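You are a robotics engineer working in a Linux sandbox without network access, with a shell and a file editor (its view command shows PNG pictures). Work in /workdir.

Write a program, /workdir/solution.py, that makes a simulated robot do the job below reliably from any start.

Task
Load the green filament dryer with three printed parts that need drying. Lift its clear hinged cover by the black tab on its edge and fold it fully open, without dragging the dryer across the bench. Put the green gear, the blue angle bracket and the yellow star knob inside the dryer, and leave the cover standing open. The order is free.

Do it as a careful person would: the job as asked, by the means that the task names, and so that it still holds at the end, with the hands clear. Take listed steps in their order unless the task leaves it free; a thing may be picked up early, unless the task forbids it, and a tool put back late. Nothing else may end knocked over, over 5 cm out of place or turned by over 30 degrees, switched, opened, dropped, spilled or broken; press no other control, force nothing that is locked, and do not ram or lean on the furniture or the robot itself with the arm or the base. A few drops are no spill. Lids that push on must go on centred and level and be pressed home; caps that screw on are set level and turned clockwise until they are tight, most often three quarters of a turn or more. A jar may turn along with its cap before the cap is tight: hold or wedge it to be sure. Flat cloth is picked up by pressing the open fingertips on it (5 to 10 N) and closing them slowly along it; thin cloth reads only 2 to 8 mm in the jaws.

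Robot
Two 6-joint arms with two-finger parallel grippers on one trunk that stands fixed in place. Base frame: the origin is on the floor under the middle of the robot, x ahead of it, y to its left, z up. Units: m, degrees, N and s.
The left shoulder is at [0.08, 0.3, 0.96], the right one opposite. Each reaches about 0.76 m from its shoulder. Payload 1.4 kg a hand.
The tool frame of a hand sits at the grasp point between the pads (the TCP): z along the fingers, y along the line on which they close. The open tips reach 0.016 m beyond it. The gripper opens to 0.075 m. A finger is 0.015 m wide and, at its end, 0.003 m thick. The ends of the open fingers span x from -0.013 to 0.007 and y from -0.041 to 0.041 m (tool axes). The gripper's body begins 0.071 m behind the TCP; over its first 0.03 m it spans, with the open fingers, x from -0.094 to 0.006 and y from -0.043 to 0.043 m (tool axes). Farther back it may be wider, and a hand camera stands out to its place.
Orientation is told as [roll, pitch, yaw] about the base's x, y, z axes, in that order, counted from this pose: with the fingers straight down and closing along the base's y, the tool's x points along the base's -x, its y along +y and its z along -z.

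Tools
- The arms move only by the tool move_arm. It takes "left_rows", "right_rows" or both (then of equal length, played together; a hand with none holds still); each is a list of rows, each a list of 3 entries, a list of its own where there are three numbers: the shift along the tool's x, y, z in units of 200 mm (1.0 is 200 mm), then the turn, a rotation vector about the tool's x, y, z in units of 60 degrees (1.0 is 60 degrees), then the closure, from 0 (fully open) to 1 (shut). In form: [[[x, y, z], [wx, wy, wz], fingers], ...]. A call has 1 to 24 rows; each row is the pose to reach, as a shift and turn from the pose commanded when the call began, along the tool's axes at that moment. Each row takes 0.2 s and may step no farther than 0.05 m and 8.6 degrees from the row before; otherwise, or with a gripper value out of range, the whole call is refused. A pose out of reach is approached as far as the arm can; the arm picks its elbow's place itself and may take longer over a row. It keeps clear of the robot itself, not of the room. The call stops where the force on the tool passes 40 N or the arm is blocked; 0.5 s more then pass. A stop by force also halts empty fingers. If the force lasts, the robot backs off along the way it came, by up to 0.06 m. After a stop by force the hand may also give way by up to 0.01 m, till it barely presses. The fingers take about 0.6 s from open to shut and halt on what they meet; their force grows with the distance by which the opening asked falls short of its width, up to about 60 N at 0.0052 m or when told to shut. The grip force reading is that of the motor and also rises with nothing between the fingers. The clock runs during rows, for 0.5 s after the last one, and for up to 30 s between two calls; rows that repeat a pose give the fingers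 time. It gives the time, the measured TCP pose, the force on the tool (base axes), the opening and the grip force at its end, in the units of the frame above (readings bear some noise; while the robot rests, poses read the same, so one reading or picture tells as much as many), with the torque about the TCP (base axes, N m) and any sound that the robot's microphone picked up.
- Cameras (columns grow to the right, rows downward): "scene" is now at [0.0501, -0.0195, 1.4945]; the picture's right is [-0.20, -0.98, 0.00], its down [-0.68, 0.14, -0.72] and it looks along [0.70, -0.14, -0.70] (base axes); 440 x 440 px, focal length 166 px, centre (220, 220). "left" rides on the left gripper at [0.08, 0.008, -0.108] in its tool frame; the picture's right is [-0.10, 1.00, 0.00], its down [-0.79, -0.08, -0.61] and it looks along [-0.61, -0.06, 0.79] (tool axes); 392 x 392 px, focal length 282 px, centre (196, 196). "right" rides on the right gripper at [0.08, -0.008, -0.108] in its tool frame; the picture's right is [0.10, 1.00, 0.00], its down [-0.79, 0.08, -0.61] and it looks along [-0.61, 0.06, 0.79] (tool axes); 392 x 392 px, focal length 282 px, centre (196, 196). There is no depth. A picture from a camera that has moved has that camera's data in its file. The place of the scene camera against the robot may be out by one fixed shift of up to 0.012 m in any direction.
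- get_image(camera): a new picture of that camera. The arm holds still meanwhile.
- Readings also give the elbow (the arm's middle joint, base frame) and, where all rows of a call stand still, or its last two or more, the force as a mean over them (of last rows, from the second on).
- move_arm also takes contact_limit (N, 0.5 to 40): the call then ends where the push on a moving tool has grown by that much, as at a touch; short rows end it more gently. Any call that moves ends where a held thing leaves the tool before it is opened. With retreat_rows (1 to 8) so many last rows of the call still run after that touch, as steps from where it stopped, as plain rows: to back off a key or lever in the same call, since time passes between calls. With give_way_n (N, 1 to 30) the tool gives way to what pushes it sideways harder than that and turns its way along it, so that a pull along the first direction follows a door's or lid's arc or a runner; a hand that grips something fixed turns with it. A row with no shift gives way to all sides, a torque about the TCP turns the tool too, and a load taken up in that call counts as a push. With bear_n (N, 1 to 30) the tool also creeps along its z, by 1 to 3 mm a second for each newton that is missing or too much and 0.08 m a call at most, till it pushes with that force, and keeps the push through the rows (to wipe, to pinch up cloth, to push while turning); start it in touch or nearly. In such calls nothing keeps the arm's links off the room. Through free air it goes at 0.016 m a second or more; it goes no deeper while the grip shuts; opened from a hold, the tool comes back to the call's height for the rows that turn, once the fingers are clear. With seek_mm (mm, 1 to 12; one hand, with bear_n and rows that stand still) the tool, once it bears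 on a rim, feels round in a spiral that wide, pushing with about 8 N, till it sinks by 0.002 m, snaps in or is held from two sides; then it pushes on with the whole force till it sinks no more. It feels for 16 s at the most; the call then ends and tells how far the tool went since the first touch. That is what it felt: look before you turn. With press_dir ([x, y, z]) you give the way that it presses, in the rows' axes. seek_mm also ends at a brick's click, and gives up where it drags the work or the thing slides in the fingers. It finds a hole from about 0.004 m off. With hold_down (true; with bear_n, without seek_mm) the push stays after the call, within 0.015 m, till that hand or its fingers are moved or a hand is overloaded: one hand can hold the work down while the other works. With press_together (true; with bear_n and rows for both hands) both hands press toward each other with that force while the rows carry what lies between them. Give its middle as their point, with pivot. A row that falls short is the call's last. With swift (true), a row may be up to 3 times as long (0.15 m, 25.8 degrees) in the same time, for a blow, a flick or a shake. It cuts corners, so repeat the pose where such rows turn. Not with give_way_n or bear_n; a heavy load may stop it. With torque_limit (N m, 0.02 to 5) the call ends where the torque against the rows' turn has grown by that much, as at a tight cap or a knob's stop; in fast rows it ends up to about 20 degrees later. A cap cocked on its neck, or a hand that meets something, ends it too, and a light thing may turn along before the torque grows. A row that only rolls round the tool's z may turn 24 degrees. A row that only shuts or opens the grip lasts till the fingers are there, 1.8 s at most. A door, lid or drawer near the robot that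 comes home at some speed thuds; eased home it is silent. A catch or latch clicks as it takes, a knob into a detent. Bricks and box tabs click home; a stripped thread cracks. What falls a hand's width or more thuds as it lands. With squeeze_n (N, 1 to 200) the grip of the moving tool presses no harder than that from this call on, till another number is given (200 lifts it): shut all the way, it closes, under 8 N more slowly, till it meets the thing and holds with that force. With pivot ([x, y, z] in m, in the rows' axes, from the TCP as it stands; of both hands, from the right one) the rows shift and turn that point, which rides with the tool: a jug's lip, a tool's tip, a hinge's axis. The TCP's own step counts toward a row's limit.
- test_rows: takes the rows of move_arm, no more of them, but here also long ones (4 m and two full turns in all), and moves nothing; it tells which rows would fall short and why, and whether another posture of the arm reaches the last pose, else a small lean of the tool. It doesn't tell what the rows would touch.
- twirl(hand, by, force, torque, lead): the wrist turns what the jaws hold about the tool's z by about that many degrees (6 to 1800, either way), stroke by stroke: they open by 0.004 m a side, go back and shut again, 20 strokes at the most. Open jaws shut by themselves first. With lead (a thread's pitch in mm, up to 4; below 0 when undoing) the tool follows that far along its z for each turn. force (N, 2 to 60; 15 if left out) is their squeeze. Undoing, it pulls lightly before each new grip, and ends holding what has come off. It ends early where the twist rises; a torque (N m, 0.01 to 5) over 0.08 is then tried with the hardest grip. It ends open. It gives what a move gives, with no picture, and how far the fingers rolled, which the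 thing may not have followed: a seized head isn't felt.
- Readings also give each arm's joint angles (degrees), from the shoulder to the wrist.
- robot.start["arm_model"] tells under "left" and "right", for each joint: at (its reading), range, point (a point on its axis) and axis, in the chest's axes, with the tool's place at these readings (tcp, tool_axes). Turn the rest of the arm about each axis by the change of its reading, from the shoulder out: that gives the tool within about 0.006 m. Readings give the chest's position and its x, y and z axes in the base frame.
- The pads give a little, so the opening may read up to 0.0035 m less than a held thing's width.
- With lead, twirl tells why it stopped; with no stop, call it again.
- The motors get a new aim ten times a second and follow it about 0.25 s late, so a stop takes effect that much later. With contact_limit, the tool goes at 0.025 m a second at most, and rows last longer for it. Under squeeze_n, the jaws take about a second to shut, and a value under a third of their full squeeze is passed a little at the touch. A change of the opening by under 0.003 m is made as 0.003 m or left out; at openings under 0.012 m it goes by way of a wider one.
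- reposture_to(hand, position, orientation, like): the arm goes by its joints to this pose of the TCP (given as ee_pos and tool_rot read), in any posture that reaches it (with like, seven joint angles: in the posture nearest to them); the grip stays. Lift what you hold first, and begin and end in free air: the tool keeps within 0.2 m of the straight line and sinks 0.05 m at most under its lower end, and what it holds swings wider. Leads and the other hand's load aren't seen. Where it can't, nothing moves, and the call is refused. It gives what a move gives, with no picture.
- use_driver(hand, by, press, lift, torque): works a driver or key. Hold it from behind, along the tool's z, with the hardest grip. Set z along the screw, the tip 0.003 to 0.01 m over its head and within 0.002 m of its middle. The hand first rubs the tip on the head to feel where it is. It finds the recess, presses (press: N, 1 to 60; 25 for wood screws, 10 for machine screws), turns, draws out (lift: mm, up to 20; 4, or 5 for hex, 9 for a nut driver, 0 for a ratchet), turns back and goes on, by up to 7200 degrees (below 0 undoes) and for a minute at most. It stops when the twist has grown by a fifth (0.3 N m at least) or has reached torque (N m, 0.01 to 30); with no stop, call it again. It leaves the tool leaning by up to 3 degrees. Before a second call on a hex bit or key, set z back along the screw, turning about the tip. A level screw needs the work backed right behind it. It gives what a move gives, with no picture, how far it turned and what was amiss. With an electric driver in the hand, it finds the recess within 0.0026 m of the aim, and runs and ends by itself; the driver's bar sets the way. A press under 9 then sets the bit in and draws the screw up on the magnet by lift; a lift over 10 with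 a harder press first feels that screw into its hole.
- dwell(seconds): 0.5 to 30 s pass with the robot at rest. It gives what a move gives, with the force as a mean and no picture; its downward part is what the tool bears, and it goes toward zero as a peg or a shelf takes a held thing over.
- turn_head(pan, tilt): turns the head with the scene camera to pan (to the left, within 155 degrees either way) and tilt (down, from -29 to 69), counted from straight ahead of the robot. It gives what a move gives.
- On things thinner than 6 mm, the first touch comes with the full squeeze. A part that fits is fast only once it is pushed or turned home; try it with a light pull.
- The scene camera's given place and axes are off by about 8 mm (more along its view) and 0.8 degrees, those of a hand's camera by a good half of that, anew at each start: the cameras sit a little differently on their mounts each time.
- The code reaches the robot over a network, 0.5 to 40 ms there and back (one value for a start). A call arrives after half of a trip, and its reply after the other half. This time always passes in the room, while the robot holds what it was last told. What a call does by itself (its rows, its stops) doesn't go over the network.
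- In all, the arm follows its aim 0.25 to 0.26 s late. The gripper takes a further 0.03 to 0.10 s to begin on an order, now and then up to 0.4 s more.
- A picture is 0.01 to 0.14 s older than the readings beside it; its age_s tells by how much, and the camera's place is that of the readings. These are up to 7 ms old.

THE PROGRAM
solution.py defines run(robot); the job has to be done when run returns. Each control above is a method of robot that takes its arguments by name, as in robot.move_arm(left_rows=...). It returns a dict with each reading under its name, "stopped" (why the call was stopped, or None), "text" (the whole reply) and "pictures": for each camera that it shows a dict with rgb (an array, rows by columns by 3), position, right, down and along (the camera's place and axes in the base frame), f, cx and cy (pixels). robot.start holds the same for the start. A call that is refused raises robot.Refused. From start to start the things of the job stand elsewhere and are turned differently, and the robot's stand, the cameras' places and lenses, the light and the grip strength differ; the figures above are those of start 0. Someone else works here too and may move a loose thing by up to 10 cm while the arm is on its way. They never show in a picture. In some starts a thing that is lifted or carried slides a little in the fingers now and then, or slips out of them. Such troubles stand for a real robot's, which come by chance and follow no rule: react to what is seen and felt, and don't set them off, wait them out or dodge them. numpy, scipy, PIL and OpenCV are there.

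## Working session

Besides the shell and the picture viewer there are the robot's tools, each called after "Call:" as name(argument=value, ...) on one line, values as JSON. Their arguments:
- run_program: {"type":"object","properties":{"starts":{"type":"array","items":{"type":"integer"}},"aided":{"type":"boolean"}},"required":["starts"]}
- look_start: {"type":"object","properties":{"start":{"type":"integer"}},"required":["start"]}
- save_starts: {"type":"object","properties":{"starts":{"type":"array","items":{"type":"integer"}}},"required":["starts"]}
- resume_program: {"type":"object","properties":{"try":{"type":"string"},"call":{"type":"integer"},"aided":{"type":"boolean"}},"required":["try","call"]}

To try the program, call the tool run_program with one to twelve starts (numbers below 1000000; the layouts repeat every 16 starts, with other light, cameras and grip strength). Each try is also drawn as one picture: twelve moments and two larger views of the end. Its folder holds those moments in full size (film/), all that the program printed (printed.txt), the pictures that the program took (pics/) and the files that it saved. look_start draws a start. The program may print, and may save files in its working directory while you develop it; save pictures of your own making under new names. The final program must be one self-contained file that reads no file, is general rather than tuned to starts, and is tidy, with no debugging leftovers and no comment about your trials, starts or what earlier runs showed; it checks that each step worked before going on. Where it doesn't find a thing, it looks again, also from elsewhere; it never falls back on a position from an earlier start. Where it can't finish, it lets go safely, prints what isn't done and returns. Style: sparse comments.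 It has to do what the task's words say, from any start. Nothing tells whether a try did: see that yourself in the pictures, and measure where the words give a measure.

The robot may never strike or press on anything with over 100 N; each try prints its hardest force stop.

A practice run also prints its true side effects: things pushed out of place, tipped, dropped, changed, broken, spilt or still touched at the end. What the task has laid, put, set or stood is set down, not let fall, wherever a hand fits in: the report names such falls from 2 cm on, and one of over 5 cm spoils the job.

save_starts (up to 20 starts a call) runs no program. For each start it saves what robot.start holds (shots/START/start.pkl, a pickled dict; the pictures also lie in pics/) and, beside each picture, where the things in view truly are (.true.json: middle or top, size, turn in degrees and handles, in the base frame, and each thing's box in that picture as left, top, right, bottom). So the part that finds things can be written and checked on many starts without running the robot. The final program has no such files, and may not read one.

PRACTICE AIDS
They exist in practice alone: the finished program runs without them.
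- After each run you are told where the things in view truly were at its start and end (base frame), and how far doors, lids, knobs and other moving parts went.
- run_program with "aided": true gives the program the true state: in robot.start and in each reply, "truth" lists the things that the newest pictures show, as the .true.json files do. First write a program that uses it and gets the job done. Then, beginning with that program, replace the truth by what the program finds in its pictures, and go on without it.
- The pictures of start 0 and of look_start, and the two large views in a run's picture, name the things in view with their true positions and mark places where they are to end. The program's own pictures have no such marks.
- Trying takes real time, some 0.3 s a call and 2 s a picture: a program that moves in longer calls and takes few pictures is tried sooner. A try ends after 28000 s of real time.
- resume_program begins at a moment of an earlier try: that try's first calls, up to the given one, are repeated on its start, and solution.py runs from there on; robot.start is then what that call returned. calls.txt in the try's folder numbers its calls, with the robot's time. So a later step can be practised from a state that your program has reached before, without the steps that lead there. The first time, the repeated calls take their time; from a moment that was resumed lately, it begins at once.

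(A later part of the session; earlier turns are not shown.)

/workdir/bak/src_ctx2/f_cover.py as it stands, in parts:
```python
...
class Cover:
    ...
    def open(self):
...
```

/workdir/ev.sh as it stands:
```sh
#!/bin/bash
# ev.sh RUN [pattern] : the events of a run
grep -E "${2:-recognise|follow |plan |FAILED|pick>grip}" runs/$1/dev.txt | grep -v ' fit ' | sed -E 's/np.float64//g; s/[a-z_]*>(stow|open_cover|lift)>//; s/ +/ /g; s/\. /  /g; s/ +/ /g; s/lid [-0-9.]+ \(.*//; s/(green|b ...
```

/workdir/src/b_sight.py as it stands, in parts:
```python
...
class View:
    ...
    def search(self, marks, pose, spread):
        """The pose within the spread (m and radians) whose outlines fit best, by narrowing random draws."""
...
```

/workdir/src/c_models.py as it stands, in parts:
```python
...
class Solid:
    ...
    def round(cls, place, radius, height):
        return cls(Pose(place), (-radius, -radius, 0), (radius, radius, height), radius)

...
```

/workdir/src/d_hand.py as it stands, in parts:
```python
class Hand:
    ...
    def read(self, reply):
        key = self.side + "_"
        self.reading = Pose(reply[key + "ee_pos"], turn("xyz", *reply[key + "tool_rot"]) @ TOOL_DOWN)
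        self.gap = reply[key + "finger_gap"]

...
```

Call:
run_program(starts=[9,2,8,11], aided=true)

```text
start 9: the program ran to its end; ended at 197 s after 110 calls; force stops 0; side effects: none; picture: runs/018_start9/film.png
truly, at the start (base frame, m): filament dryer lid middle [0.57, 0.05, 0.955], turned to -0.0 degrees (shut 0.0, open 98.0); plastic gear middle [0.366, -0.137, 0.858], turned -89.0 degrees; filament dryer well top [0.575, 0.05, 0.88], turned -90.0 degrees; plastic bracket middle [0.432, 0.279, 0.868], turned -22.0 degrees; yellow knob middle [0.417, 0.217, 0.867], turned 128.0 degrees; filament dryer middle [0.553, 0.05, 0.885], turned -90.0 degrees; plywood blank middle [0.404, -0.26, 0.853], turned -91.0 degrees; plywood blank middle [0.404, -0.372, 0.853], turned -87.0 degrees; filament spool middle [0.469, 0.455, 0.882], turned 157.0 degrees; plywood blank middle [0.404, -0.484, 0.853], turned -93.0 degrees; filament dryer heat dial middle [0.391, -0.034, 0.878], turned to 0.0 degrees (shut 0.0, open 120.0); laser engraver lid middle [0.707, -0.36, 0.987], turned to 0.0 degrees (shut 0.0, open 88.0); filament printer bed middle [0.679, 0.63, 0.928], slid to 0.0 (shut -0.085, open 0.015)
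truly, at the end (base frame, m): filament dryer lid middle [0.759, 0.05, 1.051], turned to 98.0 degrees (shut 0.0, open 98.0); plastic gear middle [0.516, -0.01, 0.888], turned -60.0 degrees; filament dryer well top [0.575, 0.05, 0.88], turned -90.0 degrees; plastic bracket middle [0.515, 0.113, 0.898], turned -46.0 degrees; yellow knob middle [0.572, 0.112, 0.897], turned 131.0 degrees; filament dryer middle [0.553, 0.05, 0.885], turned -90.0 degrees; plywood blank middle [0.404, -0.484, 0.853], turned -93.0 degrees; filament spool middle [0.469, 0.455, 0.882], turned 157.0 degrees; plywood blank middle [0.404, -0.372, 0.853], turned -87.0 degrees; laser engraver stop key middle [0.481, -0.47, 0.905], slid to -0.0 (shut 0.0, open 0.002); laser engraver start key middle [0.481, -0.42, 0.905], slid to -0.0 (shut 0.0, open 0.002); plywood blank middle [0.404, -0.26, 0.853], turned -91.0 degrees
truly, parts that move: filament dryer lid turns from 0 (shut) to 98 (open) degrees: -0 at the start, -0 to 98 on the way, 98 at the end; filament dryer heat dial turns from 0 (shut) to 120 (open) degrees: 0 at the start, 0 to 0 on the way, 0 at the end; laser engraver lid turns from 0 (shut) to 88 (open) degrees: 0 at the start, 0 to 0 on the way, 0 at the end; filament printer bed slides from -85 (shut) to 15 (open) mm: 0 at the start, 0 to 0 on the way, 0 at the end; laser engraver switch turns from -7 (shut) to 7 (open) degrees: -7 at the start, -7 to -7 on the way, -7 at the end; filament dryer switch turns from -7 (shut) to 7 (open) degrees: -7 at the start, -7 to -7 on the way, -7 at the end; filament printer start key slides from 0 (shut) to 2 (open) mm: -0 at the start, -0 to -0 on the way, -0 at the end; laser engraver start key slides from 0 (shut) to 2 (open) mm: -0 at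 the start, -0 to -0 on the way, -0 at the end
F: it was moved
calls 110 pics 30 clock 196.9

start 2: the program ran to its end; ended at 189 s after 108 calls; force stops 0; side effects: none; picture: runs/018_start2/film.png
truly, at the start (base frame, m): filament dryer lid middle [0.568, -0.023, 0.955], turned to -0.0 degrees (shut 0.0, open 98.0); plastic gear middle [0.418, -0.224, 0.858], turned -13.0 degrees; filament dryer well top [0.573, -0.023, 0.88], turned -88.0 degrees; plastic bracket middle [0.461, 0.177, 0.868], turned -95.0 degrees; yellow knob middle [0.523, 0.217, 0.867], turned 154.0 degrees; filament dryer middle [0.551, -0.023, 0.885], turned -88.0 degrees; plywood blank middle [0.404, -0.31, 0.853], turned -91.0 degrees; plywood blank middle [0.404, -0.422, 0.853], turned -87.0 degrees; filament spool middle [0.469, 0.405, 0.882], turned 157.0 degrees; filament dryer heat dial middle [0.391, -0.112, 0.878], turned to 0.0 degrees (shut 0.0, open 120.0); plywood blank middle [0.404, -0.534, 0.853], turned -93.0 degrees; laser engraver lid middle [0.707, -0.41, 0.987], turned to 0.0 degrees (shut 0.0, open 88.0)
truly, at the end (base frame, m): filament dryer lid middle [0.756, -0.017, 1.051], turned to 98.0 degrees (shut 0.0, open 98.0); plastic gear middle [0.519, -0.091, 0.888], turned -25.0 degrees; filament dryer well top [0.573, -0.023, 0.88], turned -88.0 degrees; plastic bracket middle [0.509, 0.034, 0.898], turned -120.0 degrees; yellow knob middle [0.513, -0.033, 0.897], turned 102.0 degrees; filament dryer middle [0.551, -0.023, 0.885], turned -88.0 degrees; plywood blank middle [0.404, -0.534, 0.853], turned -93.0 degrees; plywood blank middle [0.404, -0.422, 0.853], turned -87.0 degrees; laser engraver stop key middle [0.481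, -0.52, 0.905], slid to -0.0 (shut 0.0, open 0.002); laser engraver start key middle [0.481, -0.47, 0.905], slid to -0.0 (shut 0.0, open 0.002); filament spool middle [0.469, 0.405, 0.882], turned 157.0 degrees; plywood blank middle [0.404, -0.31, 0.853], turned -91.0 degrees; laser engraver switch middle [0.478, -0.23, 0.905], turned to -7.0 degrees (shut -7.0, open 7.0)
truly, parts that move: filament dryer lid turns from 0 (shut) to 98 (open) degrees: -0 at the start, -0 to 98 on the way, 98 at the end; filament dryer heat dial turns from 0 (shut) to 120 (open) degrees: 0 at the start, 0 to 0 on the way, 0 at the end; laser engraver lid turns from 0 (shut) to 88 (open) degrees: 0 at the start, 0 to 0 on the way, 0 at the end; laser engraver switch turns from -7 (shut) to 7 (open) degrees: -7 at the start, -7 to -7 on the way, -7 at the end; laser engraver start key slides from 0 (shut) to 2 (open) mm: -0 at the start, -0 to -0 on the way, -0 at the end; laser engraver stop key slides from 0 (shut) to 2 (open) mm: -0 at the start, -0 to -0 on the way, -0 at the end; filament dryer switch turns from -7 (shut) to 7 (open) degrees: -7 at the start, -7 to -7 on the way, -7 at the end; filament printer bed slides from -85 (shut) to 15 (open) mm: 0 at the start, 0 to 0 on the way, 0 at the end
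calls 108 pics 27 clock 188.6

start 8: the program ran to its end; ended at 194 s after 111 calls; force stops 0; side effects: none; picture: runs/018_start8/film.png
truly, at the start (base frame, m): filament dryer lid middle [0.57, 0.0, 0.955], turned to -0.0 degrees (shut 0.0, open 98.0); plastic gear middle [0.452, -0.207, 0.858], turned 10.0 degrees; plastic bracket middle [0.371, 0.19, 0.868], turned 156.0 degrees; yellow knob middle [0.604, 0.176, 0.867], turned -48.0 degrees; filament dryer middle [0.553, 0.0, 0.885], turned -90.0 degrees; plywood blank middle [0.404, -0.31, 0.853], turned -91.0 degrees; plywood blank middle [0.404, -0.422, 0.853], turned -87.0 degrees; filament spool middle [0.469, 0.405, 0.882], turned 157.0 degrees; filament dryer switch middle [0.394, 0.09, 0.882], turned to -7.0 degrees (shut -7.0, open 7.0); filament dryer heat dial middle [0.391, -0.084, 0.878], turned to 0.0 degrees (shut 0.0, open 120.0); plywood blank middle [0.404, -0.534, 0.853], turned -93.0 degrees; laser engraver lid middle [0.707, -0.41, 0.987], turned to 0.0 degrees (shut 0.0, open 88.0)
truly, at the end (base frame, m): filament dryer lid middle [0.759, -0.001, 1.051], turned to 98.0 degrees (shut 0.0, open 98.0); plastic gear middle [0.522, -0.07, 0.888], turned 6.0 degrees; filament dryer well top [0.575, 0.0, 0.88], turned -90.0 degrees; plastic bracket middle [0.516, 0.059, 0.898], turned 154.0 degrees; yellow knob middle [0.511, -0.006, 0.897], turned -68.0 degrees; filament dryer middle [0.553, 0.0, 0.885], turned -90.0 degrees; plywood blank middle [0.404, -0.534, 0.853], turned -93.0 degrees; filament spool middle [0.469, 0.405, 0.882], turned 157.0 degrees; plywood blank middle [0.404, -0.422, 0.853], turned -87.0 degrees; laser engraver stop key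 middle [0.481, -0.52, 0.905], slid to -0.0 (shut 0.0, open 0.002); laser engraver start key middle [0.481, -0.47, 0.905], slid to -0.0 (shut 0.0, open 0.002); plywood blank middle [0.404, -0.31, 0.853], turned -91.0 degrees
truly, parts that move: filament dryer lid turns from 0 (shut) to 98 (open) degrees: -0 at the start, -0 to 98 on the way, 98 at the end; filament dryer switch turns from -7 (shut) to 7 (open) degrees: -7 at the start, -7 to -7 on the way, -7 at the end; filament dryer heat dial turns from 0 (shut) to 120 (open) degrees: 0 at the start, 0 to 0 on the way, 0 at the end; laser engraver lid turns from 0 (shut) to 88 (open) degrees: 0 at the start, 0 to 0 on the way, 0 at the end; laser engraver switch turns from -7 (shut) to 7 (open) degrees: -7 at the start, -7 to -7 on the way, -7 at the end; laser engraver start key slides from 0 (shut) to 2 (open) mm: -0 at the start, -0 to -0 on the way, -0 at the end; laser engraver stop key slides from 0 (shut) to 2 (open) mm: -0 at the start, -0 to -0 on the way, -0 at the end
calls 111 pics 27 clock 193.7

start 11: the program ran to its end; ended at 186 s after 109 calls; force stops 0; side effects: none; picture: runs/018_start11/film.png
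truly, at the start (base frame, m): filament dryer lid middle [0.57, -0.05, 0.955], turned to -0.0 degrees (shut 0.0, open 98.0); plastic gear middle [0.355, -0.25, 0.858], turned -81.0 degrees; plastic bracket middle [0.358, 0.162, 0.868], turned 112.0 degrees; yellow knob middle [0.481, 0.113, 0.867], turned 57.0 degrees; filament dryer middle [0.553, -0.05, 0.885], turned -90.0 degrees; plywood blank middle [0.404, -0.36, 0.853], turned -91.0 degrees; laser engraver switch middle [0.478, -0.28, 0.905], turned to -7.0 degrees (shut -7.0, open 7.0); filament spool middle [0.469, 0.355, 0.882], turned 157.0 degrees; filament dryer heat dial middle [0.391, -0.134, 0.878], turned to 0.0 degrees (shut 0.0, open 120.0); plywood blank middle [0.404, -0.472, 0.853], turned -87.0 degrees; filament dryer switch middle [0.394, 0.04, 0.882], turned to -7.0 degrees (shut -7.0, open 7.0); plywood blank middle [0.404, -0.584, 0.853], turned -93.0 degrees; filament printer bed middle [0.679, 0.53, 0.928], slid to 0.0 (shut -0.085, open 0.015); laser engraver lid middle [0.707, -0.46, 0.987], turned to 0.0 degrees (shut 0.0, open 88.0)
truly, at the end (base frame, m): filament dryer lid middle [0.759, -0.05, 1.051], turned to 98.0 degrees (shut 0.0, open 98.0); plastic gear middle [0.52, -0.118, 0.888], turned -93.0 degrees; filament dryer well top [0.575, -0.05, 0.88], turned -90.0 degrees; plastic bracket middle [0.519, 0.013, 0.898], turned 151.0 degrees; yellow knob middle [0.522, -0.051, 0.897], turned 45.0 degrees; filament dryer middle [0.553, -0.05, 0.885], turned -90.0 degrees; plywood blank middle [0.404, -0.472, 0.853], turned -87.0 degrees; plywood blank middle [0.404, -0.584, 0.853], turned -93.0 degrees; laser engraver start key middle [0.481, -0.52, 0.905], slid to -0.0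 (shut 0.0, open 0.002); laser engraver stop key middle [0.481, -0.57, 0.905], slid to -0.0 (shut 0.0, open 0.002); plywood blank middle [0.404, -0.36, 0.853], turned -91.0 degrees; filament spool middle [0.469, 0.355, 0.882], turned 157.0 degrees; laser engraver switch middle [0.478, -0.28, 0.905], turned to -7.0 degrees (shut -7.0, open 7.0); filament printer switch middle [0.573, 0.665, 0.874], turned to -7.0 degrees (shut -7.0, open 7.0)
truly, parts that move: filament dryer lid turns from 0 (shut) to 98 (open) degrees: -0 at the start, -0 to 98 on the way, 98 at the end; laser engraver switch turns from -7 (shut) to 7 (open) degrees: -7 at the start, -7 to -7 on the way, -7 at the end; filament dryer heat dial turns from 0 (shut) to 120 (open) degrees: 0 at the start, 0 to 0 on the way, 0 at the end; filament dryer switch turns from -7 (shut) to 7 (open) degrees: -7 at the start, -7 to -7 on the way, -7 at the end; filament printer bed slides from -85 (shut) to 15 (open) mm: 0 at the start, 0 to 0 on the way, 0 at the end; laser engraver lid turns from 0 (shut) to 88 (open) degrees: 0 at the start, 0 to 0 on the way, 0 at the end; filament printer start key slides from 0 (shut) to 2 (open) mm: -0 at the start, -0 to -0 on the way, -0 at the end; laser engraver start key slides from 0 (shut) to 2 (open) mm: -0 at the start, -0 to -0 on the way, -0 at the end
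calls 109 pics 27 clock 186.2
```

Call:
run_program(starts=[1,4,5,6,10,12,13,15], aided=true)

```text
start 1: the program ran to its end; ended at 231 s after 128 calls; force stops 0; side effects: none; picture: runs/019_start1/film.png
truly, at the start (base frame, m): filament dryer lid middle [0.57, 0.05, 0.955], turned to -0.0 degrees (shut 0.0, open 98.0); plastic gear middle [0.455, -0.146, 0.858], turned -150.0 degrees; filament dryer well top [0.575, 0.05, 0.88], turned -90.0 degrees; plastic bracket middle [0.497, 0.227, 0.868], turned 94.0 degrees; yellow knob middle [0.596, 0.216, 0.867], turned 33.0 degrees; filament dryer middle [0.553, 0.05, 0.885], turned -90.0 degrees; plywood blank middle [0.404, -0.26, 0.853], turned -91.0 degrees; plywood blank middle [0.404, -0.372, 0.853], turned -87.0 degrees; filament dryer switch middle [0.394, 0.14, 0.882], turned to -7.0 degrees (shut -7.0, open 7.0); filament spool middle [0.469, 0.455, 0.882], turned 157.0 degrees; plywood blank middle [0.404, -0.484, 0.853], turned -93.0 degrees; laser engraver switch middle [0.478, -0.18, 0.905], turned to -7.0 degrees (shut -7.0, open 7.0); laser engraver start key middle [0.481, -0.42, 0.905], slid to -0.0 (shut 0.0, open 0.002); filament dryer heat dial middle [0.391, -0.034, 0.878], turned to 0.0 degrees (shut 0.0, open 120.0); laser engraver lid middle [0.707, -0.36, 0.987], turned to 0.0 degrees (shut 0.0, open 88.0); filament printer bed middle [0.679, 0.63, 0.928], slid to 0.0 (shut -0.085, open 0.015)
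truly, at the end (base frame, m): filament dryer lid middle [0.759, 0.05, 1.051], turned to 98.0 degrees (shut 0.0, open 98.0); plastic gear middle [0.523, -0.012, 0.888], turned -143.0 degrees; filament dryer well top [0.575, 0.05, 0.88], turned -90.0 degrees; plastic bracket middle [0.515, 0.117, 0.898], turned 43.0 degrees; yellow knob middle [0.516, 0.051, 0.897], turned 26.0 degrees; filament dryer middle [0.553, 0.05, 0.885], turned -90.0 degrees; plywood blank middle [0.404, -0.484, 0.853], turned -93.0 degrees; filament spool middle [0.469, 0.455, 0.882], turned 157.0 degrees; laser engraver stop key middle [0.481, -0.47, 0.905], slid to -0.0 (shut 0.0, open 0.002); plywood blank middle [0.404, -0.372, 0.853], turned -87.0 degrees; laser engraver start key middle [0.481, -0.42, 0.905], slid to -0.0 (shut 0.0, open 0.002); plywood blank middle [0.404, -0.26, 0.853], turned -91.0 degrees
truly, parts that move: filament dryer lid turns from 0 (shut) to 98 (open) degrees: -0 at the start, -0 to 98 on the way, 98 at the end; filament dryer switch turns from -7 (shut) to 7 (open) degrees: -7 at the start, -7 to -7 on the way, -7 at the end; laser engraver switch turns from -7 (shut) to 7 (open) degrees: -7 at the start, -7 to -7 on the way, -7 at the end; laser engraver start key slides from 0 (shut) to 2 (open) mm: -0 at the start, -0 to -0 on the way, -0 at the end; filament dryer heat dial turns from 0 (shut) to 120 (open) degrees: 0 at the start, 0 to 0 on the way, 0 at the end; laser engraver lid turns from 0 (shut) to 88 (open) degrees: 0 at the start, 0 to 0 on the way, 0 at the end; filament printer bed slides from -85 (shut) to 15 (open) mm: 0 at the start, 0 to 0 on the way, 0 at the end; filament printer start key slides from 0 (shut) to 2 (open) mm: -0 at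 the start, -0 to -0 on the way, -0 at the end
F: it was moved
F: it slipped from the fingers
calls 128 pics 35 clock 230.9

start 4: the program ran to its end; ended at 199 s after 116 calls; force stops 0; side effects: none; picture: runs/019_start4/film.png
truly, at the start (base frame, m): filament dryer lid middle [0.52, -0.05, 0.955], turned to -0.0 degrees (shut 0.0, open 98.0); plastic gear middle [0.38, -0.25, 0.858], turned -172.0 degrees; filament dryer well top [0.525, -0.05, 0.88], turned -90.0 degrees; plastic bracket middle [0.332, 0.12, 0.868], turned -2.0 degrees; yellow knob middle [0.542, 0.178, 0.867], turned -144.0 degrees; filament dryer middle [0.503, -0.05, 0.885], turned -90.0 degrees; plywood blank middle [0.354, -0.36, 0.853], turned -91.0 degrees; laser engraver switch middle [0.428, -0.28, 0.905], turned to -7.0 degrees (shut -7.0, open 7.0); filament spool middle [0.419, 0.355, 0.882], turned 157.0 degrees; filament dryer heat dial middle [0.341, -0.134, 0.878], turned to 0.0 degrees (shut 0.0, open 120.0); plywood blank middle [0.354, -0.472, 0.853], turned -87.0 degrees; filament dryer switch middle [0.344, 0.04, 0.882], turned to -7.0 degrees (shut -7.0, open 7.0); plywood blank middle [0.354, -0.584, 0.853], turned -93.0 degrees; filament printer bed middle [0.629, 0.53, 0.928], slid to 0.0 (shut -0.085, open 0.015); filament dryer plug middle [0.77, -0.05, 0.871], turned -90.0 degrees; laser engraver lid middle [0.657, -0.46, 0.987], turned to 0.0 degrees (shut 0.0, open 88.0)
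truly, at the end (base frame, m): filament dryer lid middle [0.709, -0.05, 1.051], turned to 98.0 degrees (shut 0.0, open 98.0); plastic gear middle [0.47, -0.11, 0.888], turned -172.0 degrees; filament dryer well top [0.525, -0.05, 0.88], turned -90.0 degrees; plastic bracket middle [0.466, 0.012, 0.898], turned -59.0 degrees; yellow knob middle [0.465, -0.053, 0.897], turned -170.0 degrees; filament dryer middle [0.503, -0.05, 0.885], turned -90.0 degrees; plywood blank middle [0.354, -0.472, 0.853], turned -87.0 degrees; plywood blank middle [0.354, -0.584, 0.853], turned -93.0 degrees; laser engraver start key middle [0.431, -0.52, 0.905], slid to -0.0 (shut 0.0, open 0.002); laser engraver stop key middle [0.431, -0.57, 0.905], slid to -0.0 (shut 0.0, open 0.002); plywood blank middle [0.354, -0.36, 0.853], turned -91.0 degrees; filament spool middle [0.419, 0.355, 0.882], turned 157.0 degrees; laser engraver switch middle [0.428, -0.28, 0.905], turned to -7.0 degrees (shut -7.0, open 7.0); filament printer switch middle [0.523, 0.665, 0.874], turned to -7.0 degrees (shut -7.0, open 7.0); filament dryer heat dial middle [0.341, -0.134, 0.878], turned to 0.0 degrees (shut 0.0, open 120.0); filament printer bed middle [0.629, 0.53, 0.928], slid to 0.0 (shut -0.085, open 0.015)
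truly, parts that move: filament dryer lid turns from 0 (shut) to 98 (open) degrees: -0 at the start, -0 to 98 on the way, 98 at the end; laser engraver switch turns from -7 (shut) to 7 (open) degrees: -7 at the start, -7 to -7 on the way, -7 at the end; filament dryer heat dial turns from 0 (shut) to 120 (open) degrees: 0 at the start, 0 to 0 on the way, 0 at the end; filament dryer switch turns from -7 (shut) to 7 (open) degrees: -7 at the start, -7 to -7 on the way, -7 at the end; filament printer bed slides from -85 (shut) to 15 (open) mm: 0 at the start, 0 to 0 on the way, 0 at the end; laser engraver lid turns from 0 (shut) to 88 (open) degrees: 0 at the start, 0 to 0 on the way, 0 at the end; filament printer print head slides from -90 (shut) to 90 (open) mm: 0 at the start, 0 to 0 on the way, 0 at the end; filament printer start key slides from 0 (shut) to 2 (open) mm: -0 at the start, -0 to -0 on the way, -0 at the end
calls 116 pics 27 clock 198.6

start 5: the program ran to its end; ended at 197 s after 113 calls; force stops 0; side effects: none; picture: runs/019_start5/film.png
truly, at the start (base frame, m): filament dryer lid middle [0.555, -0.016, 0.955], turned to -0.0 degrees (shut 0.0, open 98.0); plastic gear middle [0.447, -0.203, 0.858], turned -132.0 degrees; filament dryer well top [0.56, -0.016, 0.88], turned -93.0 degrees; plastic bracket middle [0.405, 0.154, 0.868], turned 9.0 degrees; yellow knob middle [0.574, 0.189, 0.867], turned -166.0 degrees; filament dryer middle [0.538, -0.015, 0.885], turned -93.0 degrees; plywood blank middle [0.404, -0.31, 0.853], turned -91.0 degrees; plywood blank middle [0.404, -0.422, 0.853], turned -87.0 degrees; filament spool middle [0.469, 0.405, 0.882], turned 157.0 degrees; filament dryer heat dial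 middle [0.372, -0.09, 0.878], turned to 0.0 degrees (shut 0.0, open 120.0); plywood blank middle [0.404, -0.534, 0.853], turned -93.0 degrees; laser engraver lid middle [0.707, -0.41, 0.987], turned to 0.0 degrees (shut 0.0, open 88.0)
truly, at the end (base frame, m): filament dryer lid middle [0.743, -0.025, 1.051], turned to 98.0 degrees (shut 0.0, open 98.0); plastic gear middle [0.504, -0.078, 0.888], turned -119.0 degrees; filament dryer well top [0.56, -0.016, 0.88], turned -93.0 degrees; plastic bracket middle [0.503, 0.051, 0.898], turned -54.0 degrees; yellow knob middle [0.497, -0.017, 0.897], turned 170.0 degrees; filament dryer middle [0.538, -0.015, 0.885], turned -93.0 degrees; plywood blank middle [0.404, -0.534, 0.853], turned -93.0 degrees; plywood blank middle [0.404, -0.422, 0.853], turned -87.0 degrees; laser engraver stop key middle [0.481, -0.52, 0.905], slid to -0.0 (shut 0.0, open 0.002); laser engraver start key middle [0.481, -0.47, 0.905], slid to -0.0 (shut 0.0, open 0.002); filament spool middle [0.469, 0.405, 0.882], turned 157.0 degrees; plywood blank middle [0.404, -0.31, 0.853], turned -91.0 degrees; laser engraver switch middle [0.478, -0.23, 0.905], turned to -7.0 degrees (shut -7.0, open 7.0)
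truly, parts that move: filament dryer lid turns from 0 (shut) to 98 (open) degrees: -0 at the start, -0 to 98 on the way, 98 at the end; filament dryer heat dial turns from 0 (shut) to 120 (open) degrees: 0 at the start, 0 to 0 on the way, 0 at the end; laser engraver lid turns from 0 (shut) to 88 (open) degrees: 0 at the start, 0 to 0 on the way, 0 at the end; laser engraver switch turns from -7 (shut) to 7 (open) degrees: -7 at the start, -7 to -7 on the way, -7 at the end; filament printer start key slides from 0 (shut) to 2 (open) mm: -0 at the start, -0 to -0 on the way, -0 at the end; laser engraver start key slides from 0 (shut) to 2 (open) mm: -0 at the start, -0 to -0 on the way, -0 at the end; laser engraver stop key slides from 0 (shut) to 2 (open) mm: -0 at the start, -0 to -0 on the way, -0 at the end; filament dryer switch turns from -7 (shut) to 7 (open) degrees: -7 at the start, -7 to -7 on the way, -7 at the end
F: it was moved
calls 113 pics 30 clock 197.2

start 6: the program ran to its end; ended at 183 s after 103 calls; force stops 0; side effects: none; picture: runs/019_start6/film.png
truly, at the start (base frame, m): filament dryer lid middle [0.556, 0.001, 0.955], turned to -0.0 degrees (shut 0.0, open 98.0); plastic gear middle [0.434, -0.219, 0.858], turned 23.0 degrees; filament dryer well top [0.561, 0.001, 0.88], turned -88.0 degrees; plastic bracket middle [0.415, 0.219, 0.868], turned 157.0 degrees; yellow knob middle [0.586, 0.17, 0.867], turned -88.0 degrees; filament dryer middle [0.539, 0.001, 0.885], turned -88.0 degrees; plywood blank middle [0.454, -0.31, 0.853], turned -91.0 degrees; plywood blank middle [0.454, -0.422, 0.853], turned -87.0 degrees; laser engraver start key middle [0.531, -0.47, 0.905], slid to -0.0 (shut 0.0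, open 0.002); filament dryer heat dial middle [0.379, -0.088, 0.878], turned to 0.0 degrees (shut 0.0, open 120.0); filament dryer switch middle [0.378, 0.086, 0.882], turned to -7.0 degrees (shut -7.0, open 7.0); filament spool middle [0.519, 0.405, 0.882], turned 157.0 degrees; plywood blank middle [0.454, -0.534, 0.853], turned -93.0 degrees; laser engraver stop key middle [0.531, -0.52, 0.905], slid to -0.0 (shut 0.0, open 0.002); laser engraver lid middle [0.757, -0.41, 0.987], turned to 0.0 degrees (shut 0.0, open 88.0)
truly, at the end (base frame, m): filament dryer lid middle [0.744, 0.007, 1.051], turned to 98.0 degrees (shut 0.0, open 98.0); plastic gear middle [0.505, -0.06, 0.888], turned 13.0 degrees; filament dryer well top [0.561, 0.002, 0.88], turned -88.0 degrees; plastic bracket middle [0.505, 0.066, 0.898], turned 153.0 degrees; yellow knob middle [0.504, 0.0, 0.897], turned -96.0 degrees; filament dryer middle [0.539, 0.001, 0.885], turned -88.0 degrees; plywood blank middle [0.454, -0.534, 0.853], turned -93.0 degrees; plywood blank middle [0.454, -0.422, 0.853], turned -87.0 degrees; laser engraver stop key middle [0.531, -0.52, 0.905], slid to -0.0 (shut 0.0, open 0.002); laser engraver start key middle [0.531, -0.47, 0.905], slid to -0.0 (shut 0.0, open 0.002); plywood blank middle [0.454, -0.31, 0.853], turned -91.0 degrees; filament spool middle [0.519, 0.405, 0.882], turned 157.0 degrees; laser engraver switch middle [0.528, -0.23, 0.905], turned to -7.0 degrees (shut -7.0, open 7.0)
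truly, parts that move: filament dryer lid turns from 0 (shut) to 98 (open) degrees: -0 at the start, -0 to 98 on the way, 98 at the end; laser engraver start key slides from 0 (shut) to 2 (open) mm: -0 at the start, -0 to -0 on the way, -0 at the end; filament dryer heat dial turns from 0 (shut) to 120 (open) degrees: 0 at the start, 0 to 0 on the way, 0 at the end; filament dryer switch turns from -7 (shut) to 7 (open) degrees: -7 at the start, -7 to -7 on the way, -7 at the end; laser engraver stop key slides from 0 (shut) to 2 (open) mm: -0 at the start, -0 to -0 on the way, -0 at the end; laser engraver lid turns from 0 (shut) to 88 (open) degrees: 0 at the start, 0 to 0 on the way, 0 at the end; laser engraver switch turns from -7 (shut) to 7 (open) degrees: -7 at the start, -7 to -7 on the way, -7 at the end; filament printer start key slides from 0 (shut) to 2 (open) mm: -0 at the start, -0 to -0 on the way, -0 at the end
calls 103 pics 27 clock 183.4

start 10: the program ran to its end; ended at 195 s after 112 calls; force stops 0; side effects: none; picture: runs/019_start10/film.png
truly, at the start (base frame, m): filament dryer lid middle [0.57, 0.0, 0.955], turned to -0.0 degrees (shut 0.0, open 98.0); plastic gear middle [0.42, -0.18, 0.858], turned -28.0 degrees; filament dryer well top [0.575, 0.0, 0.88], turned -90.0 degrees; plastic bracket middle [0.354, 0.086, 0.868], turned -37.0 degrees; yellow knob middle [0.517, 0.213, 0.867], turned -119.0 degrees; filament dryer middle [0.553, 0.0, 0.885], turned -90.0 degrees; plywood blank middle [0.404, -0.31, 0.853], turned -91.0 degrees; plywood blank middle [0.404, -0.422, 0.853], turned -87.0 degrees; laser engraver switch middle [0.478, -0.23, 0.905], turned to -7.0 degrees (shut -7.0, open 7.0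); filament spool middle [0.469, 0.405, 0.882], turned 157.0 degrees; filament dryer switch middle [0.394, 0.09, 0.882], turned to -7.0 degrees (shut -7.0, open 7.0); filament dryer heat dial middle [0.391, -0.084, 0.878], turned to 0.0 degrees (shut 0.0, open 120.0); plywood blank middle [0.404, -0.534, 0.853], turned -93.0 degrees; laser engraver lid middle [0.707, -0.41, 0.987], turned to 0.0 degrees (shut 0.0, open 88.0)
truly, at the end (base frame, m): filament dryer lid middle [0.759, 0.0, 1.051], turned to 98.0 degrees (shut 0.0, open 98.0); plastic gear middle [0.518, -0.066, 0.888], turned -45.0 degrees; filament dryer well top [0.575, 0.0, 0.88], turned -90.0 degrees; plastic bracket middle [0.52, 0.002, 0.898], turned -32.0 degrees; yellow knob middle [0.517, 0.064, 0.897], turned -134.0 degrees; filament dryer middle [0.553, 0.0, 0.885], turned -90.0 degrees; plywood blank middle [0.404, -0.534, 0.853], turned -93.0 degrees; plywood blank middle [0.404, -0.422, 0.853], turned -87.0 degrees; laser engraver stop key middle [0.481, -0.52, 0.905], slid to -0.0 (shut 0.0, open 0.002); laser engraver start key middle [0.481, -0.47, 0.905], slid to -0.0 (shut 0.0, open 0.002); filament spool middle [0.469, 0.405, 0.882], turned 157.0 degrees; plywood blank middle [0.404, -0.31, 0.853], turned -91.0 degrees; laser engraver switch middle [0.478, -0.23, 0.905], turned to -7.0 degrees (shut -7.0, open 7.0)
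truly, parts that move: filament dryer lid turns from 0 (shut) to 98 (open) degrees: -0 at the start, -0 to 98 on the way, 98 at the end; laser engraver switch turns from -7 (shut) to 7 (open) degrees: -7 at the start, -7 to -7 on the way, -7 at the end; filament dryer switch turns from -7 (shut) to 7 (open) degrees: -7 at the start, -7 to -7 on the way, -7 at the end; filament dryer heat dial turns from 0 (shut) to 120 (open) degrees: 0 at the start, 0 to 0 on the way, 0 at the end; laser engraver lid turns from 0 (shut) to 88 (open) degrees: 0 at the start, 0 to 0 on the way, 0 at the end; filament printer start key slides from 0 (shut) to 2 (open) mm: -0 at the start, -0 to -0 on the way, -0 at the end; laser engraver start key slides from 0 (shut) to 2 (open) mm: -0 at the start, -0 to -0 on the way, -0 at the end; laser engraver stop key slides from 0 (shut) to 2 (open) mm: -0 at the start, -0 to -0 on the way, -0 at the end
F: it was moved
calls 112 pics 30 clock 194.8

start 12: the program ran to its end; ended at 191 s after 109 calls; force stops 0; side effects: none; picture: runs/019_start12/film.png
truly, at the start (base frame, m): filament dryer lid middle [0.542, 0.007, 0.955], turned to -0.0 degrees (shut 0.0, open 98.0); plastic gear middle [0.434, -0.194, 0.858], turned 88.0 degrees; filament dryer well top [0.547, 0.007, 0.88], turned -86.0 degrees; plastic bracket middle [0.407, 0.22, 0.868], turned 39.0 degrees; yellow knob middle [0.506, 0.177, 0.867], turned 88.0 degrees; filament dryer middle [0.525, 0.006, 0.885], turned -86.0 degrees; plywood blank middle [0.404, -0.31, 0.853], turned -91.0 degrees; plywood blank middle [0.404, -0.422, 0.853], turned -87.0 degrees; laser engraver switch middle [0.478, -0.23, 0.905], turned to -7.0 degrees (shut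 -7.0, open 7.0); filament spool middle [0.469, 0.405, 0.882], turned 157.0 degrees; filament dryer heat dial middle [0.369, -0.089, 0.878], turned to 0.0 degrees (shut 0.0, open 120.0); plywood blank middle [0.404, -0.534, 0.853], turned -93.0 degrees; laser engraver lid middle [0.707, -0.41, 0.987], turned to 0.0 degrees (shut 0.0, open 88.0)
truly, at the end (base frame, m): filament dryer lid middle [0.73, 0.019, 1.051], turned to 98.0 degrees (shut 0.0, open 98.0); plastic gear middle [0.498, -0.056, 0.888], turned 88.0 degrees; filament dryer well top [0.547, 0.007, 0.88], turned -86.0 degrees; plastic bracket middle [0.49, 0.071, 0.898], turned -53.0 degrees; yellow knob middle [0.494, 0.006, 0.897], turned 65.0 degrees; filament dryer middle [0.525, 0.006, 0.885], turned -86.0 degrees; plywood blank middle [0.404, -0.534, 0.853], turned -93.0 degrees; plywood blank middle [0.404, -0.422, 0.853], turned -87.0 degrees; laser engraver stop key middle [0.481, -0.52, 0.905], slid to -0.0 (shut 0.0, open 0.002); laser engraver start key middle [0.481, -0.47, 0.905], slid to -0.0 (shut 0.0, open 0.002); plywood blank middle [0.404, -0.31, 0.853], turned -91.0 degrees; filament spool middle [0.469, 0.405, 0.882], turned 157.0 degrees; laser engraver switch middle [0.478, -0.23, 0.905], turned to -7.0 degrees (shut -7.0, open 7.0)
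truly, parts that move: filament dryer lid turns from 0 (shut) to 98 (open) degrees: -0 at the start, -0 to 98 on the way, 98 at the end; laser engraver switch turns from -7 (shut) to 7 (open) degrees: -7 at the start, -7 to -7 on the way, -7 at the end; filament dryer heat dial turns from 0 (shut) to 120 (open) degrees: 0 at the start, 0 to 0 on the way, 0 at the end; laser engraver lid turns from 0 (shut) to 88 (open) degrees: 0 at the start, 0 to 0 on the way, 0 at the end; filament printer start key slides from 0 (shut) to 2 (open) mm: -0 at the start, -0 to -0 on the way, -0 at the end; laser engraver start key slides from 0 (shut) to 2 (open) mm: -0 at the start, -0 to -0 on the way, -0 at the end; laser engraver stop key slides from 0 (shut) to 2 (open) mm: -0 at the start, -0 to -0 on the way, -0 at the end; filament dryer switch turns from -7 (shut) to 7 (open) degrees: -7 at the start, -7 to -7 on the way, -7 at the end
calls 109 pics 27 clock 191.2

start 13: the program ran to its end; ended at 201 s after 111 calls; force stops 0; side effects: none; picture: runs/019_start13/film.png
truly, at the start (base frame, m): filament dryer lid middle [0.536, 0.058, 0.955], turned to -0.0 degrees (shut 0.0, open 98.0); plastic gear middle [0.412, -0.152, 0.858], turned 167.0 degrees; filament dryer well top [0.541, 0.059, 0.88], turned -79.0 degrees; plastic bracket middle [0.453, 0.274, 0.868], turned 160.0 degrees; yellow knob middle [0.542, 0.249, 0.867], turned -50.0 degrees; filament dryer middle [0.519, 0.055, 0.885], turned -79.0 degrees; plywood blank middle [0.404, -0.26, 0.853], turned -91.0 degrees; plywood blank middle [0.404, -0.372, 0.853], turned -87.0 degrees; filament spool middle [0.469, 0.455, 0.882], turned 157.0 degrees; filament dryer switch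 middle [0.347, 0.114, 0.882], turned to -7.0 degrees (shut -7.0, open 7.0); plywood blank middle [0.404, -0.484, 0.853], turned -93.0 degrees; laser engraver switch middle [0.478, -0.18, 0.905], turned to -7.0 degrees (shut -7.0, open 7.0); filament dryer heat dial middle [0.375, -0.057, 0.878], turned to 0.0 degrees (shut 0.0, open 120.0); laser engraver lid middle [0.707, -0.36, 0.987], turned to 0.0 degrees (shut 0.0, open 88.0); filament printer bed middle [0.679, 0.63, 0.928], slid to 0.0 (shut -0.085, open 0.015)
truly, at the end (base frame, m): filament dryer lid middle [0.721, 0.092, 1.051], turned to 98.0 degrees (shut 0.0, open 98.0); plastic gear middle [0.501, -0.012, 0.888], turned 96.0 degrees; filament dryer well top [0.541, 0.059, 0.88], turned -80.0 degrees; plastic bracket middle [0.475, 0.111, 0.898], turned 156.0 degrees; yellow knob middle [0.489, 0.042, 0.897], turned -71.0 degrees; filament dryer middle [0.519, 0.055, 0.885], turned -80.0 degrees; plywood blank middle [0.404, -0.484, 0.853], turned -93.0 degrees; plywood blank middle [0.404, -0.372, 0.853], turned -87.0 degrees; laser engraver stop key middle [0.481, -0.47, 0.905], slid to -0.0 (shut 0.0, open 0.002); filament spool middle [0.469, 0.455, 0.882], turned 157.0 degrees; laser engraver start key middle [0.481, -0.42, 0.905], slid to -0.0 (shut 0.0, open 0.002); plywood blank middle [0.404, -0.26, 0.853], turned -91.0 degrees
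truly, parts that move: filament dryer lid turns from 0 (shut) to 98 (open) degrees: -0 at the start, -0 to 98 on the way, 98 at the end; filament dryer switch turns from -7 (shut) to 7 (open) degrees: -7 at the start, -7 to -7 on the way, -7 at the end; laser engraver switch turns from -7 (shut) to 7 (open) degrees: -7 at the start, -7 to -7 on the way, -7 at the end; filament dryer heat dial turns from 0 (shut) to 120 (open) degrees: 0 at the start, 0 to 0 on the way, 0 at the end; laser engraver lid turns from 0 (shut) to 88 (open) degrees: 0 at the start, 0 to 0 on the way, 0 at the end; filament printer bed slides from -85 (shut) to 15 (open) mm: 0 at the start, 0 to 0 on the way, 0 at the end; filament printer start key slides from 0 (shut) to 2 (open) mm: -0 at the start, -0 to -0 on the way, -0 at the end; laser engraver start key slides from 0 (shut) to 2 (open) mm: -0 at the start, -0 to -0 on the way, -0 at the end
calls 111 pics 27 clock 200.7

start 15: the program ran to its end; ended at 188 s after 106 calls; force stops 0; side effects: none; picture: runs/019_start15/film.png
truly, at the start (base frame, m): filament dryer lid middle [0.57, 0.0, 0.955], turned to -0.0 degrees (shut 0.0, open 98.0); plastic gear middle [0.426, -0.198, 0.858], turned -93.0 degrees; filament dryer well top [0.575, 0.0, 0.88], turned -90.0 degrees; plastic bracket middle [0.508, 0.232, 0.868], turned 151.0 degrees; yellow knob middle [0.507, 0.163, 0.867], turned 135.0 degrees; filament dryer middle [0.553, 0.0, 0.885], turned -90.0 degrees; plywood blank middle [0.404, -0.31, 0.853], turned -91.0 degrees; plywood blank middle [0.404, -0.422, 0.853], turned -87.0 degrees; filament spool middle [0.469, 0.405, 0.882], turned 157.0 degrees; filament dryer heat dial middle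 [0.391, -0.084, 0.878], turned to 0.0 degrees (shut 0.0, open 120.0); plywood blank middle [0.404, -0.534, 0.853], turned -93.0 degrees; laser engraver lid middle [0.707, -0.41, 0.987], turned to 0.0 degrees (shut 0.0, open 88.0)
truly, at the end (base frame, m): filament dryer lid middle [0.759, 0.0, 1.051], turned to 98.0 degrees (shut 0.0, open 98.0); plastic gear middle [0.52, 0.001, 0.888], turned -88.0 degrees; filament dryer well top [0.575, 0.0, 0.88], turned -90.0 degrees; plastic bracket middle [0.521, 0.065, 0.898], turned 155.0 degrees; yellow knob middle [0.519, -0.062, 0.897], turned 126.0 degrees; filament dryer middle [0.553, 0.0, 0.885], turned -90.0 degrees; plywood blank middle [0.404, -0.534, 0.853], turned -93.0 degrees; plywood blank middle [0.404, -0.422, 0.853], turned -87.0 degrees; laser engraver stop key middle [0.481, -0.52, 0.905], slid to -0.0 (shut 0.0, open 0.002); laser engraver start key middle [0.481, -0.47, 0.905], slid to -0.0 (shut 0.0, open 0.002); filament spool middle [0.469, 0.405, 0.882], turned 157.0 degrees; plywood blank middle [0.404, -0.31, 0.853], turned -91.0 degrees; laser engraver switch middle [0.478, -0.23, 0.905], turned to -7.0 degrees (shut -7.0, open 7.0)
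truly, parts that move: filament dryer lid turns from 0 (shut) to 98 (open) degrees: -0 at the start, -0 to 98 on the way, 98 at the end; filament dryer heat dial turns from 0 (shut) to 120 (open) degrees: 0 at the start, 0 to 0 on the way, 0 at the end; laser engraver lid turns from 0 (shut) to 88 (open) degrees: 0 at the start, 0 to 0 on the way, 0 at the end; laser engraver switch turns from -7 (shut) to 7 (open) degrees: -7 at the start, -7 to -7 on the way, -7 at the end; filament printer start key slides from 0 (shut) to 2 (open) mm: -0 at the start, -0 to -0 on the way, -0 at the end; laser engraver start key slides from 0 (shut) to 2 (open) mm: -0 at the start, -0 to -0 on the way, -0 at the end; laser engraver stop key slides from 0 (shut) to 2 (open) mm: -0 at the start, -0 to -0 on the way, -0 at the end; filament dryer switch turns from -7 (shut) to 7 (open) degrees: -7 at the start, -7 to -7 on the way, -7 at the end
calls 106 pics 27 clock 188.3
```

```bash
cd /workdir && cp -r src bak/src_r019 && cat > st.py <<'E'
import re,sys,glob,numpy as np
for d in sorted(sum([glob.glob(f'runs/{a}*') for a in sys.argv[1:]],[])):
    L=open(d+'/dev.txt').read().split('\n')
    un=[l for l in L if 'unlatch' in l and not l.startswith('!!')]
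    n=len(un)//2
    def e(l): return np.linalg.norm([float(x) for x in re.search(r' e \[(.*?)\]',l).group(1).split()])
    lag=[round(e(l)) for l in un[-4:-2]]
    sh=lambda k:[float(re.search(r'share (\S+)',l).group(1)) for l in L if k in l and 'share' in l]
    al=[float(re.search(r'alike (\S+)',l).group(1)) for l in L if 'follow ' in l and 'alike' in l]
    rc=[float(m.group(1)) for l in L if 'recognise' in l and (m:=re.search(r'float64\((\S+?)\)',l))]
    gaps=[re.search(r'gap (\S+)',l).group(1) for l in L if 'pick>grip' in l]
    plans=[re.sub(r' +',' ',re.search(r'(left|right) grip (\S+) \[.*?\] (\[.*?\])',l).group(3)).replace('.','') for l in L if ' plan ' in l]
    rel=[l for l in L if 'swing_up' in l][-1:]
    stops=[l[:90] for l in L if re.search(r'gap \S+ \S+ \w',l) and 'lid' not in l.split('gap')[1][:20] or 'out of reach' in l]
    print(d[5:],'F',6+2*n,'lag',lag,'sight',min(sh('sight_dryer')),'ov',max(sh('overview>best_fit')),'cal',sh('calibrate'),'fol',min([a for a in al if a>0.1],default=None),'rec',min(rc,default=None),gaps,''.join(plans),stops)
E
python3 st.py 018 019 | sed "s/'//g"; ./ev.sh 019_start1 . | grep -B3 -A14 'slipped' | cut -c1-170
```

```text
018_start11 F 16 lag [48, 66] sight 0.58 ov 0.95 cal [0.77, 0.89] fol 0.8 rec 0.9 [0.0144, 0.0022, 0.0052] [ 9 25 0][-69 25 0][-24 35 0] ["5 l 6.4 start [0.27  0.38  1.116] e [0. 0. 0.] F [-2.  1. -2.] gap 0.0751 0.1  [(left han", "5 r 6.4 start [ 0.27  -0.38   1.115] e [0. 0. 0.] F [-2.  1. -3.] gap 0.0751 0.0  [(left "]
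018_start2 F 22 lag [72, 82] sight 0.65 ov 0.97 cal [0.85, 0.86] fol 0.79 rec 0.89 [0.0147, 0.0354, 0.0049] [12 40 0][-3 25 0][-10 30 0] ["5 l 6.5 start [0.271 0.38  1.117] e [0. 0. 0.] F [-2.  0. -3.] gap 0.075 0.1  [(left hand", "5 r 6.5 start [ 0.271 -0.38   1.115] e [0. 0. 0.] F [-1.  0. -3.] gap 0.075 0.0  [(left h"]
018_start8 F 18 lag [67, 65] sight 0.66 ov 0.97 cal [0.9, 0.85] fol 0.7 rec 0.9 [0.0144, 0.0026, 0.0048] [ 3 50 0][-26 25 0][-11 25 0] ["5 l 6.5 start [0.271 0.381 1.116] e [0. 0. 0.] F [-2.  1. -4.] gap 0.0751 0.1  [(left han", "5 r 6.5 start [ 0.27  -0.38   1.115] e [0. 0. 0.] F [-2.  1. -4.] gap 0.0751 0.2  [(left "]
018_start9 F 18 lag [58, 72] sight 0.66 ov 0.97 cal [0.86, 0.89] fol 0.81 rec 0.82 [0.0146, 0.0025, 0.0126] [28 25 0][-20 25 0][-27 25 0][-25 30 0] ["5 l 6.6 start [0.27  0.38  1.117] e [0. 0. 0.] F [-3. -1. -5.] gap 0.075 0.1  [(left hand", "5 r 6.6 start [ 0.271 -0.38   1.116] e [0. 0. 0.] F [-2.  0. -3.] gap 0.075 0.0  [(left h"]
019_start1 F 18 lag [59, 73] sight 0.61 ov 0.98 cal [0.84, 0.85] fol 0.63 rec 0.9 [0.0145, 0.0355, 0.0353, 0.0048] [-3 50 0][-87 20 0][ 9 25 0][-12 25 0][-20 25 0] ["5 l 6.6 start [0.271 0.38  1.116] e [0. 0. 0.] F [-1.  0. -3.] gap 0.075 0.0  [(left hand", "5 r 6.6 start [ 0.271 -0.38   1.115] e [0. 0. 0.] F [-2. -1. -3.] gap 0.075 0.1  [(left h", 87 l 159.6 load_parts>stow>carry [0.424 0.289 0.978] e [0. 0. 0.] F [ 5. -2.  1.] gap 0.01]
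019_start10 F 18 lag [63, 69] sight 0.69 ov 0.98 cal [0.79, 0.86] fol 0.79 rec 0.87 [0.015, 0.0024, 0.0051] [18 40 0][14 25 0][-37 30 0][-10 25 0] ["5 l 6.6 start [0.27  0.38  1.116] e [0. 0. 0.] F [-3. -1. -6.] gap 0.0751 0.1  [(left han", "5 r 6.6 start [ 0.27  -0.379  1.116] e [0. 0. 0.] F [-2.  1. -5.] gap 0.0751 0.0  [(left "]
019_start12 F 18 lag [56, 62] sight 0.55 ov 0.98 cal [0.78, 0.85] fol 0.81 rec 0.89 [0.0148, 0.0025, 0.005] [ 3 45 0][38 20 0][-16 25 0] ["5 l 6.6 start [0.271 0.38  1.116] e [0. 0. 0.] F [-3. -0. -4.] gap 0.0749 0.0  [(left han", "5 r 6.6 start [ 0.27  -0.38   1.116] e [0. 0. 0.] F [-3. -0. -3.] gap 0.0749 0.1  [(left "]
019_start13 F 18 lag [41, 63] sight 0.67 ov 0.96 cal [0.86, 0.84] fol 0.8 rec 0.91 [0.0146, 0.0024, 0.005] [82 30 0][-21 25 0][-5 25 0] ["5 l 6.6 start [0.271 0.38  1.117] e [0. 0. 0.] F [-2.  0. -2.] gap 0.075 0.0  [(left hand", "5 r 6.6 start [ 0.27  -0.38   1.115] e [0. 0. 0.] F [-2. -0. -3.] gap 0.075 0.0  [(left h"]
019_start15 F 22 lag [74, 79] sight 0.68 ov 0.95 cal [0.8, 0.83] fol 0.83 rec 0.92 [0.0148, 0.0023, 0.0049] [ 3 40 0][-29 25 0][-29 40 0] ["5 l 6.5 start [0.27  0.38  1.117] e [0. 0. 0.] F [-3.  0. -5.] gap 0.0749 0.1  [(left han", "5 r 6.5 start [ 0.27  -0.381  1.117] e [0. 0. 0.] F [-3.  0. -5.] gap 0.0749 0.0  [(left "]
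019_start4 F 18 lag [49, 70] sight 0.64 ov 0.97 cal [0.8, 0.83] fol 0.83 rec 0.84 [0.015, 0.0024, 0.0129] [-5 45 0][-3 20 0][-14 25 0] ["1 l 1.1 start [0.482 0.198 0.933] e [0. 0. 0.] F [ 7. -1.  3.] gap 0.0749 0.0  [(left han", "1 r 1.1 start [ 0.307 -0.305  0.953] e [0. 0. 0.] F [-0.  0. -2.] gap 0.0749 0.1  [(left ", "5 l 7.7 start [0.271 0.38  1.116] e [0. 0. 0.] F [-2.  0. -4.] gap 0.0749 0.1  [(left han", "5 r 7.7 start [ 0.27  -0.377  1.118] e [0. 0. 0.] F [-3. -0. -4.] gap 0.0749 0.1  [(left "]
019_start5 F 18 lag [52, 63] sight 0.62 ov 0.97 cal [0.84, 0.87] fol 0.74 rec 0.74 [0.0146, 0.0022, 0.0127] [-10 45 0][ 4 25 0][ 4 25 0][-11 25 0] ["5 l 6.6 start [0.271 0.38  1.116] e [0. 0. 0.] F [-3. -1. -5.] gap 0.075 0.1  [(left hand", "5 r 6.6 start [ 0.271 -0.379  1.116] e [0. 0. 0.] F [-2.  0. -4.] gap 0.075 0.0  [(left h"]
019_start6 F 16 lag [45, 54] sight 0.69 ov 0.98 cal [0.87, 0.85] fol 0.76 rec 0.83 [0.015, 0.0024, 0.0051] [11 25 0][-26 25 0][-26 25 0] ["5 l 6.6 start [0.271 0.38  1.117] e [0. 0. 0.] F [-3.  0. -4.] gap 0.075 0.1  [(left hand", "5 r 6.6 start [ 0.271 -0.38   1.115] e [0. 0. 0.] F [-4. -0. -6.] gap 0.075 0.1  [(left h"]
86 l 156.7 pick>grip [0.421 0.294 0.884] e [-0 1 2.] F [-3 0 -0.] gap 0.0355 21.2 
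87 l 159.6 carry [0.424 0.289 0.978] e [0 0 0.] F [ 5 -2 1.] gap 0.0195 0.0 stopped in row 11 (left hand): the held thing left the tool; the commanded pose is now the mea
88 l 162.8 carry [0.494 0.115 0.93 ] e [-0 0 -1.] F [ 4 -1 2.] gap 0.0 0.1 
!! FAILED carry it slipped from the fingers
89 l 164.1 release>grip [0.494 0.115 0.929] e [-1 -0 -2.] F [ 4 -2 2.] gap 0.0569 0.1 
90 l 165.7 release [0.493 0.115 0.981] e [-1 0 -0.] F [-3 2 -2.] gap 0.0569 0.1 
91 l 168.3 find><genexpr>>inspect>travel [0.425 0.288 0.954] e [ 0 0 -2.] F [ 3 -2 1.] gap 0.075 0.0 
 recognise 24 bracket True [((0.93), 0, 168), ((0.93), 0, 168), ((0.85), 0, 78), ((0.85), 0, 78)] [0.3848 0.3002 0.8493] ([0.389, 0.296, 0.868], 78.0, 90)
93 l 171.8 find><genexpr>>inspect>travel [0.365 0.3 0.956] e [-1 0 -1.] F [ 4 -0 1.] gap 0.075 0.1 
 recognise 25 bracket True [((0.94), 0, 168), ((0.94), 0, 168), ((0.94), 0, 168), ((0.94), 0, 168)] [0.3836 0.3002 0.8491] ([0.389, 0.296, 0.868], 78.0, 90)
 plan bracket left grip 0.036 [-0.016 0 0.018] [-12 25 0.] place [0.12 0.056 0.058] 2.0s
95 l 177.6 pick>travel [0.394 0.297 0.927] e [-1 -1 0.] F [ 4 -0 -0.] gap 0.0567 0.1 
 follow 26 bracket alike 0.96 [0.3862 0.3002 0.8468] 168 moved [ 2.6 -0 -2.3] ([0.389, 0.296, 0.868], 78.0, 90)
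97 l 179.2 pick>settle>shift [0.398 0.297 0.897] e [-0 -1 5.] F [ 0 -1 3.] gap 0.0567 0.0 
98 l 179.9 pick>settle>shift [0.397 0.299 0.89 ] e [-1 -0 4.] F [ 0 -0 2.] gap 0.0567 0.1 
 follow 27 bracket alike 0.95 [0.3866 0.2996 0.8459] 168 moved [ 2.9 -0.6 -3.3] ([0.389, 0.296, 0.868], 78.0, 90)
100 l 181.1 pick>settle>shift [0.399 0.298 0.874] e [-0 1 4.] F [-0 -1 3.] gap 0.0567 0.1 
 follow 28 bracket alike 0.95 [0.3864 0.2994 0.8454] 168 moved [ 2.8 -0.8 -3.7] ([0.389, 0.296, 0.868], 78.0, 90)
```

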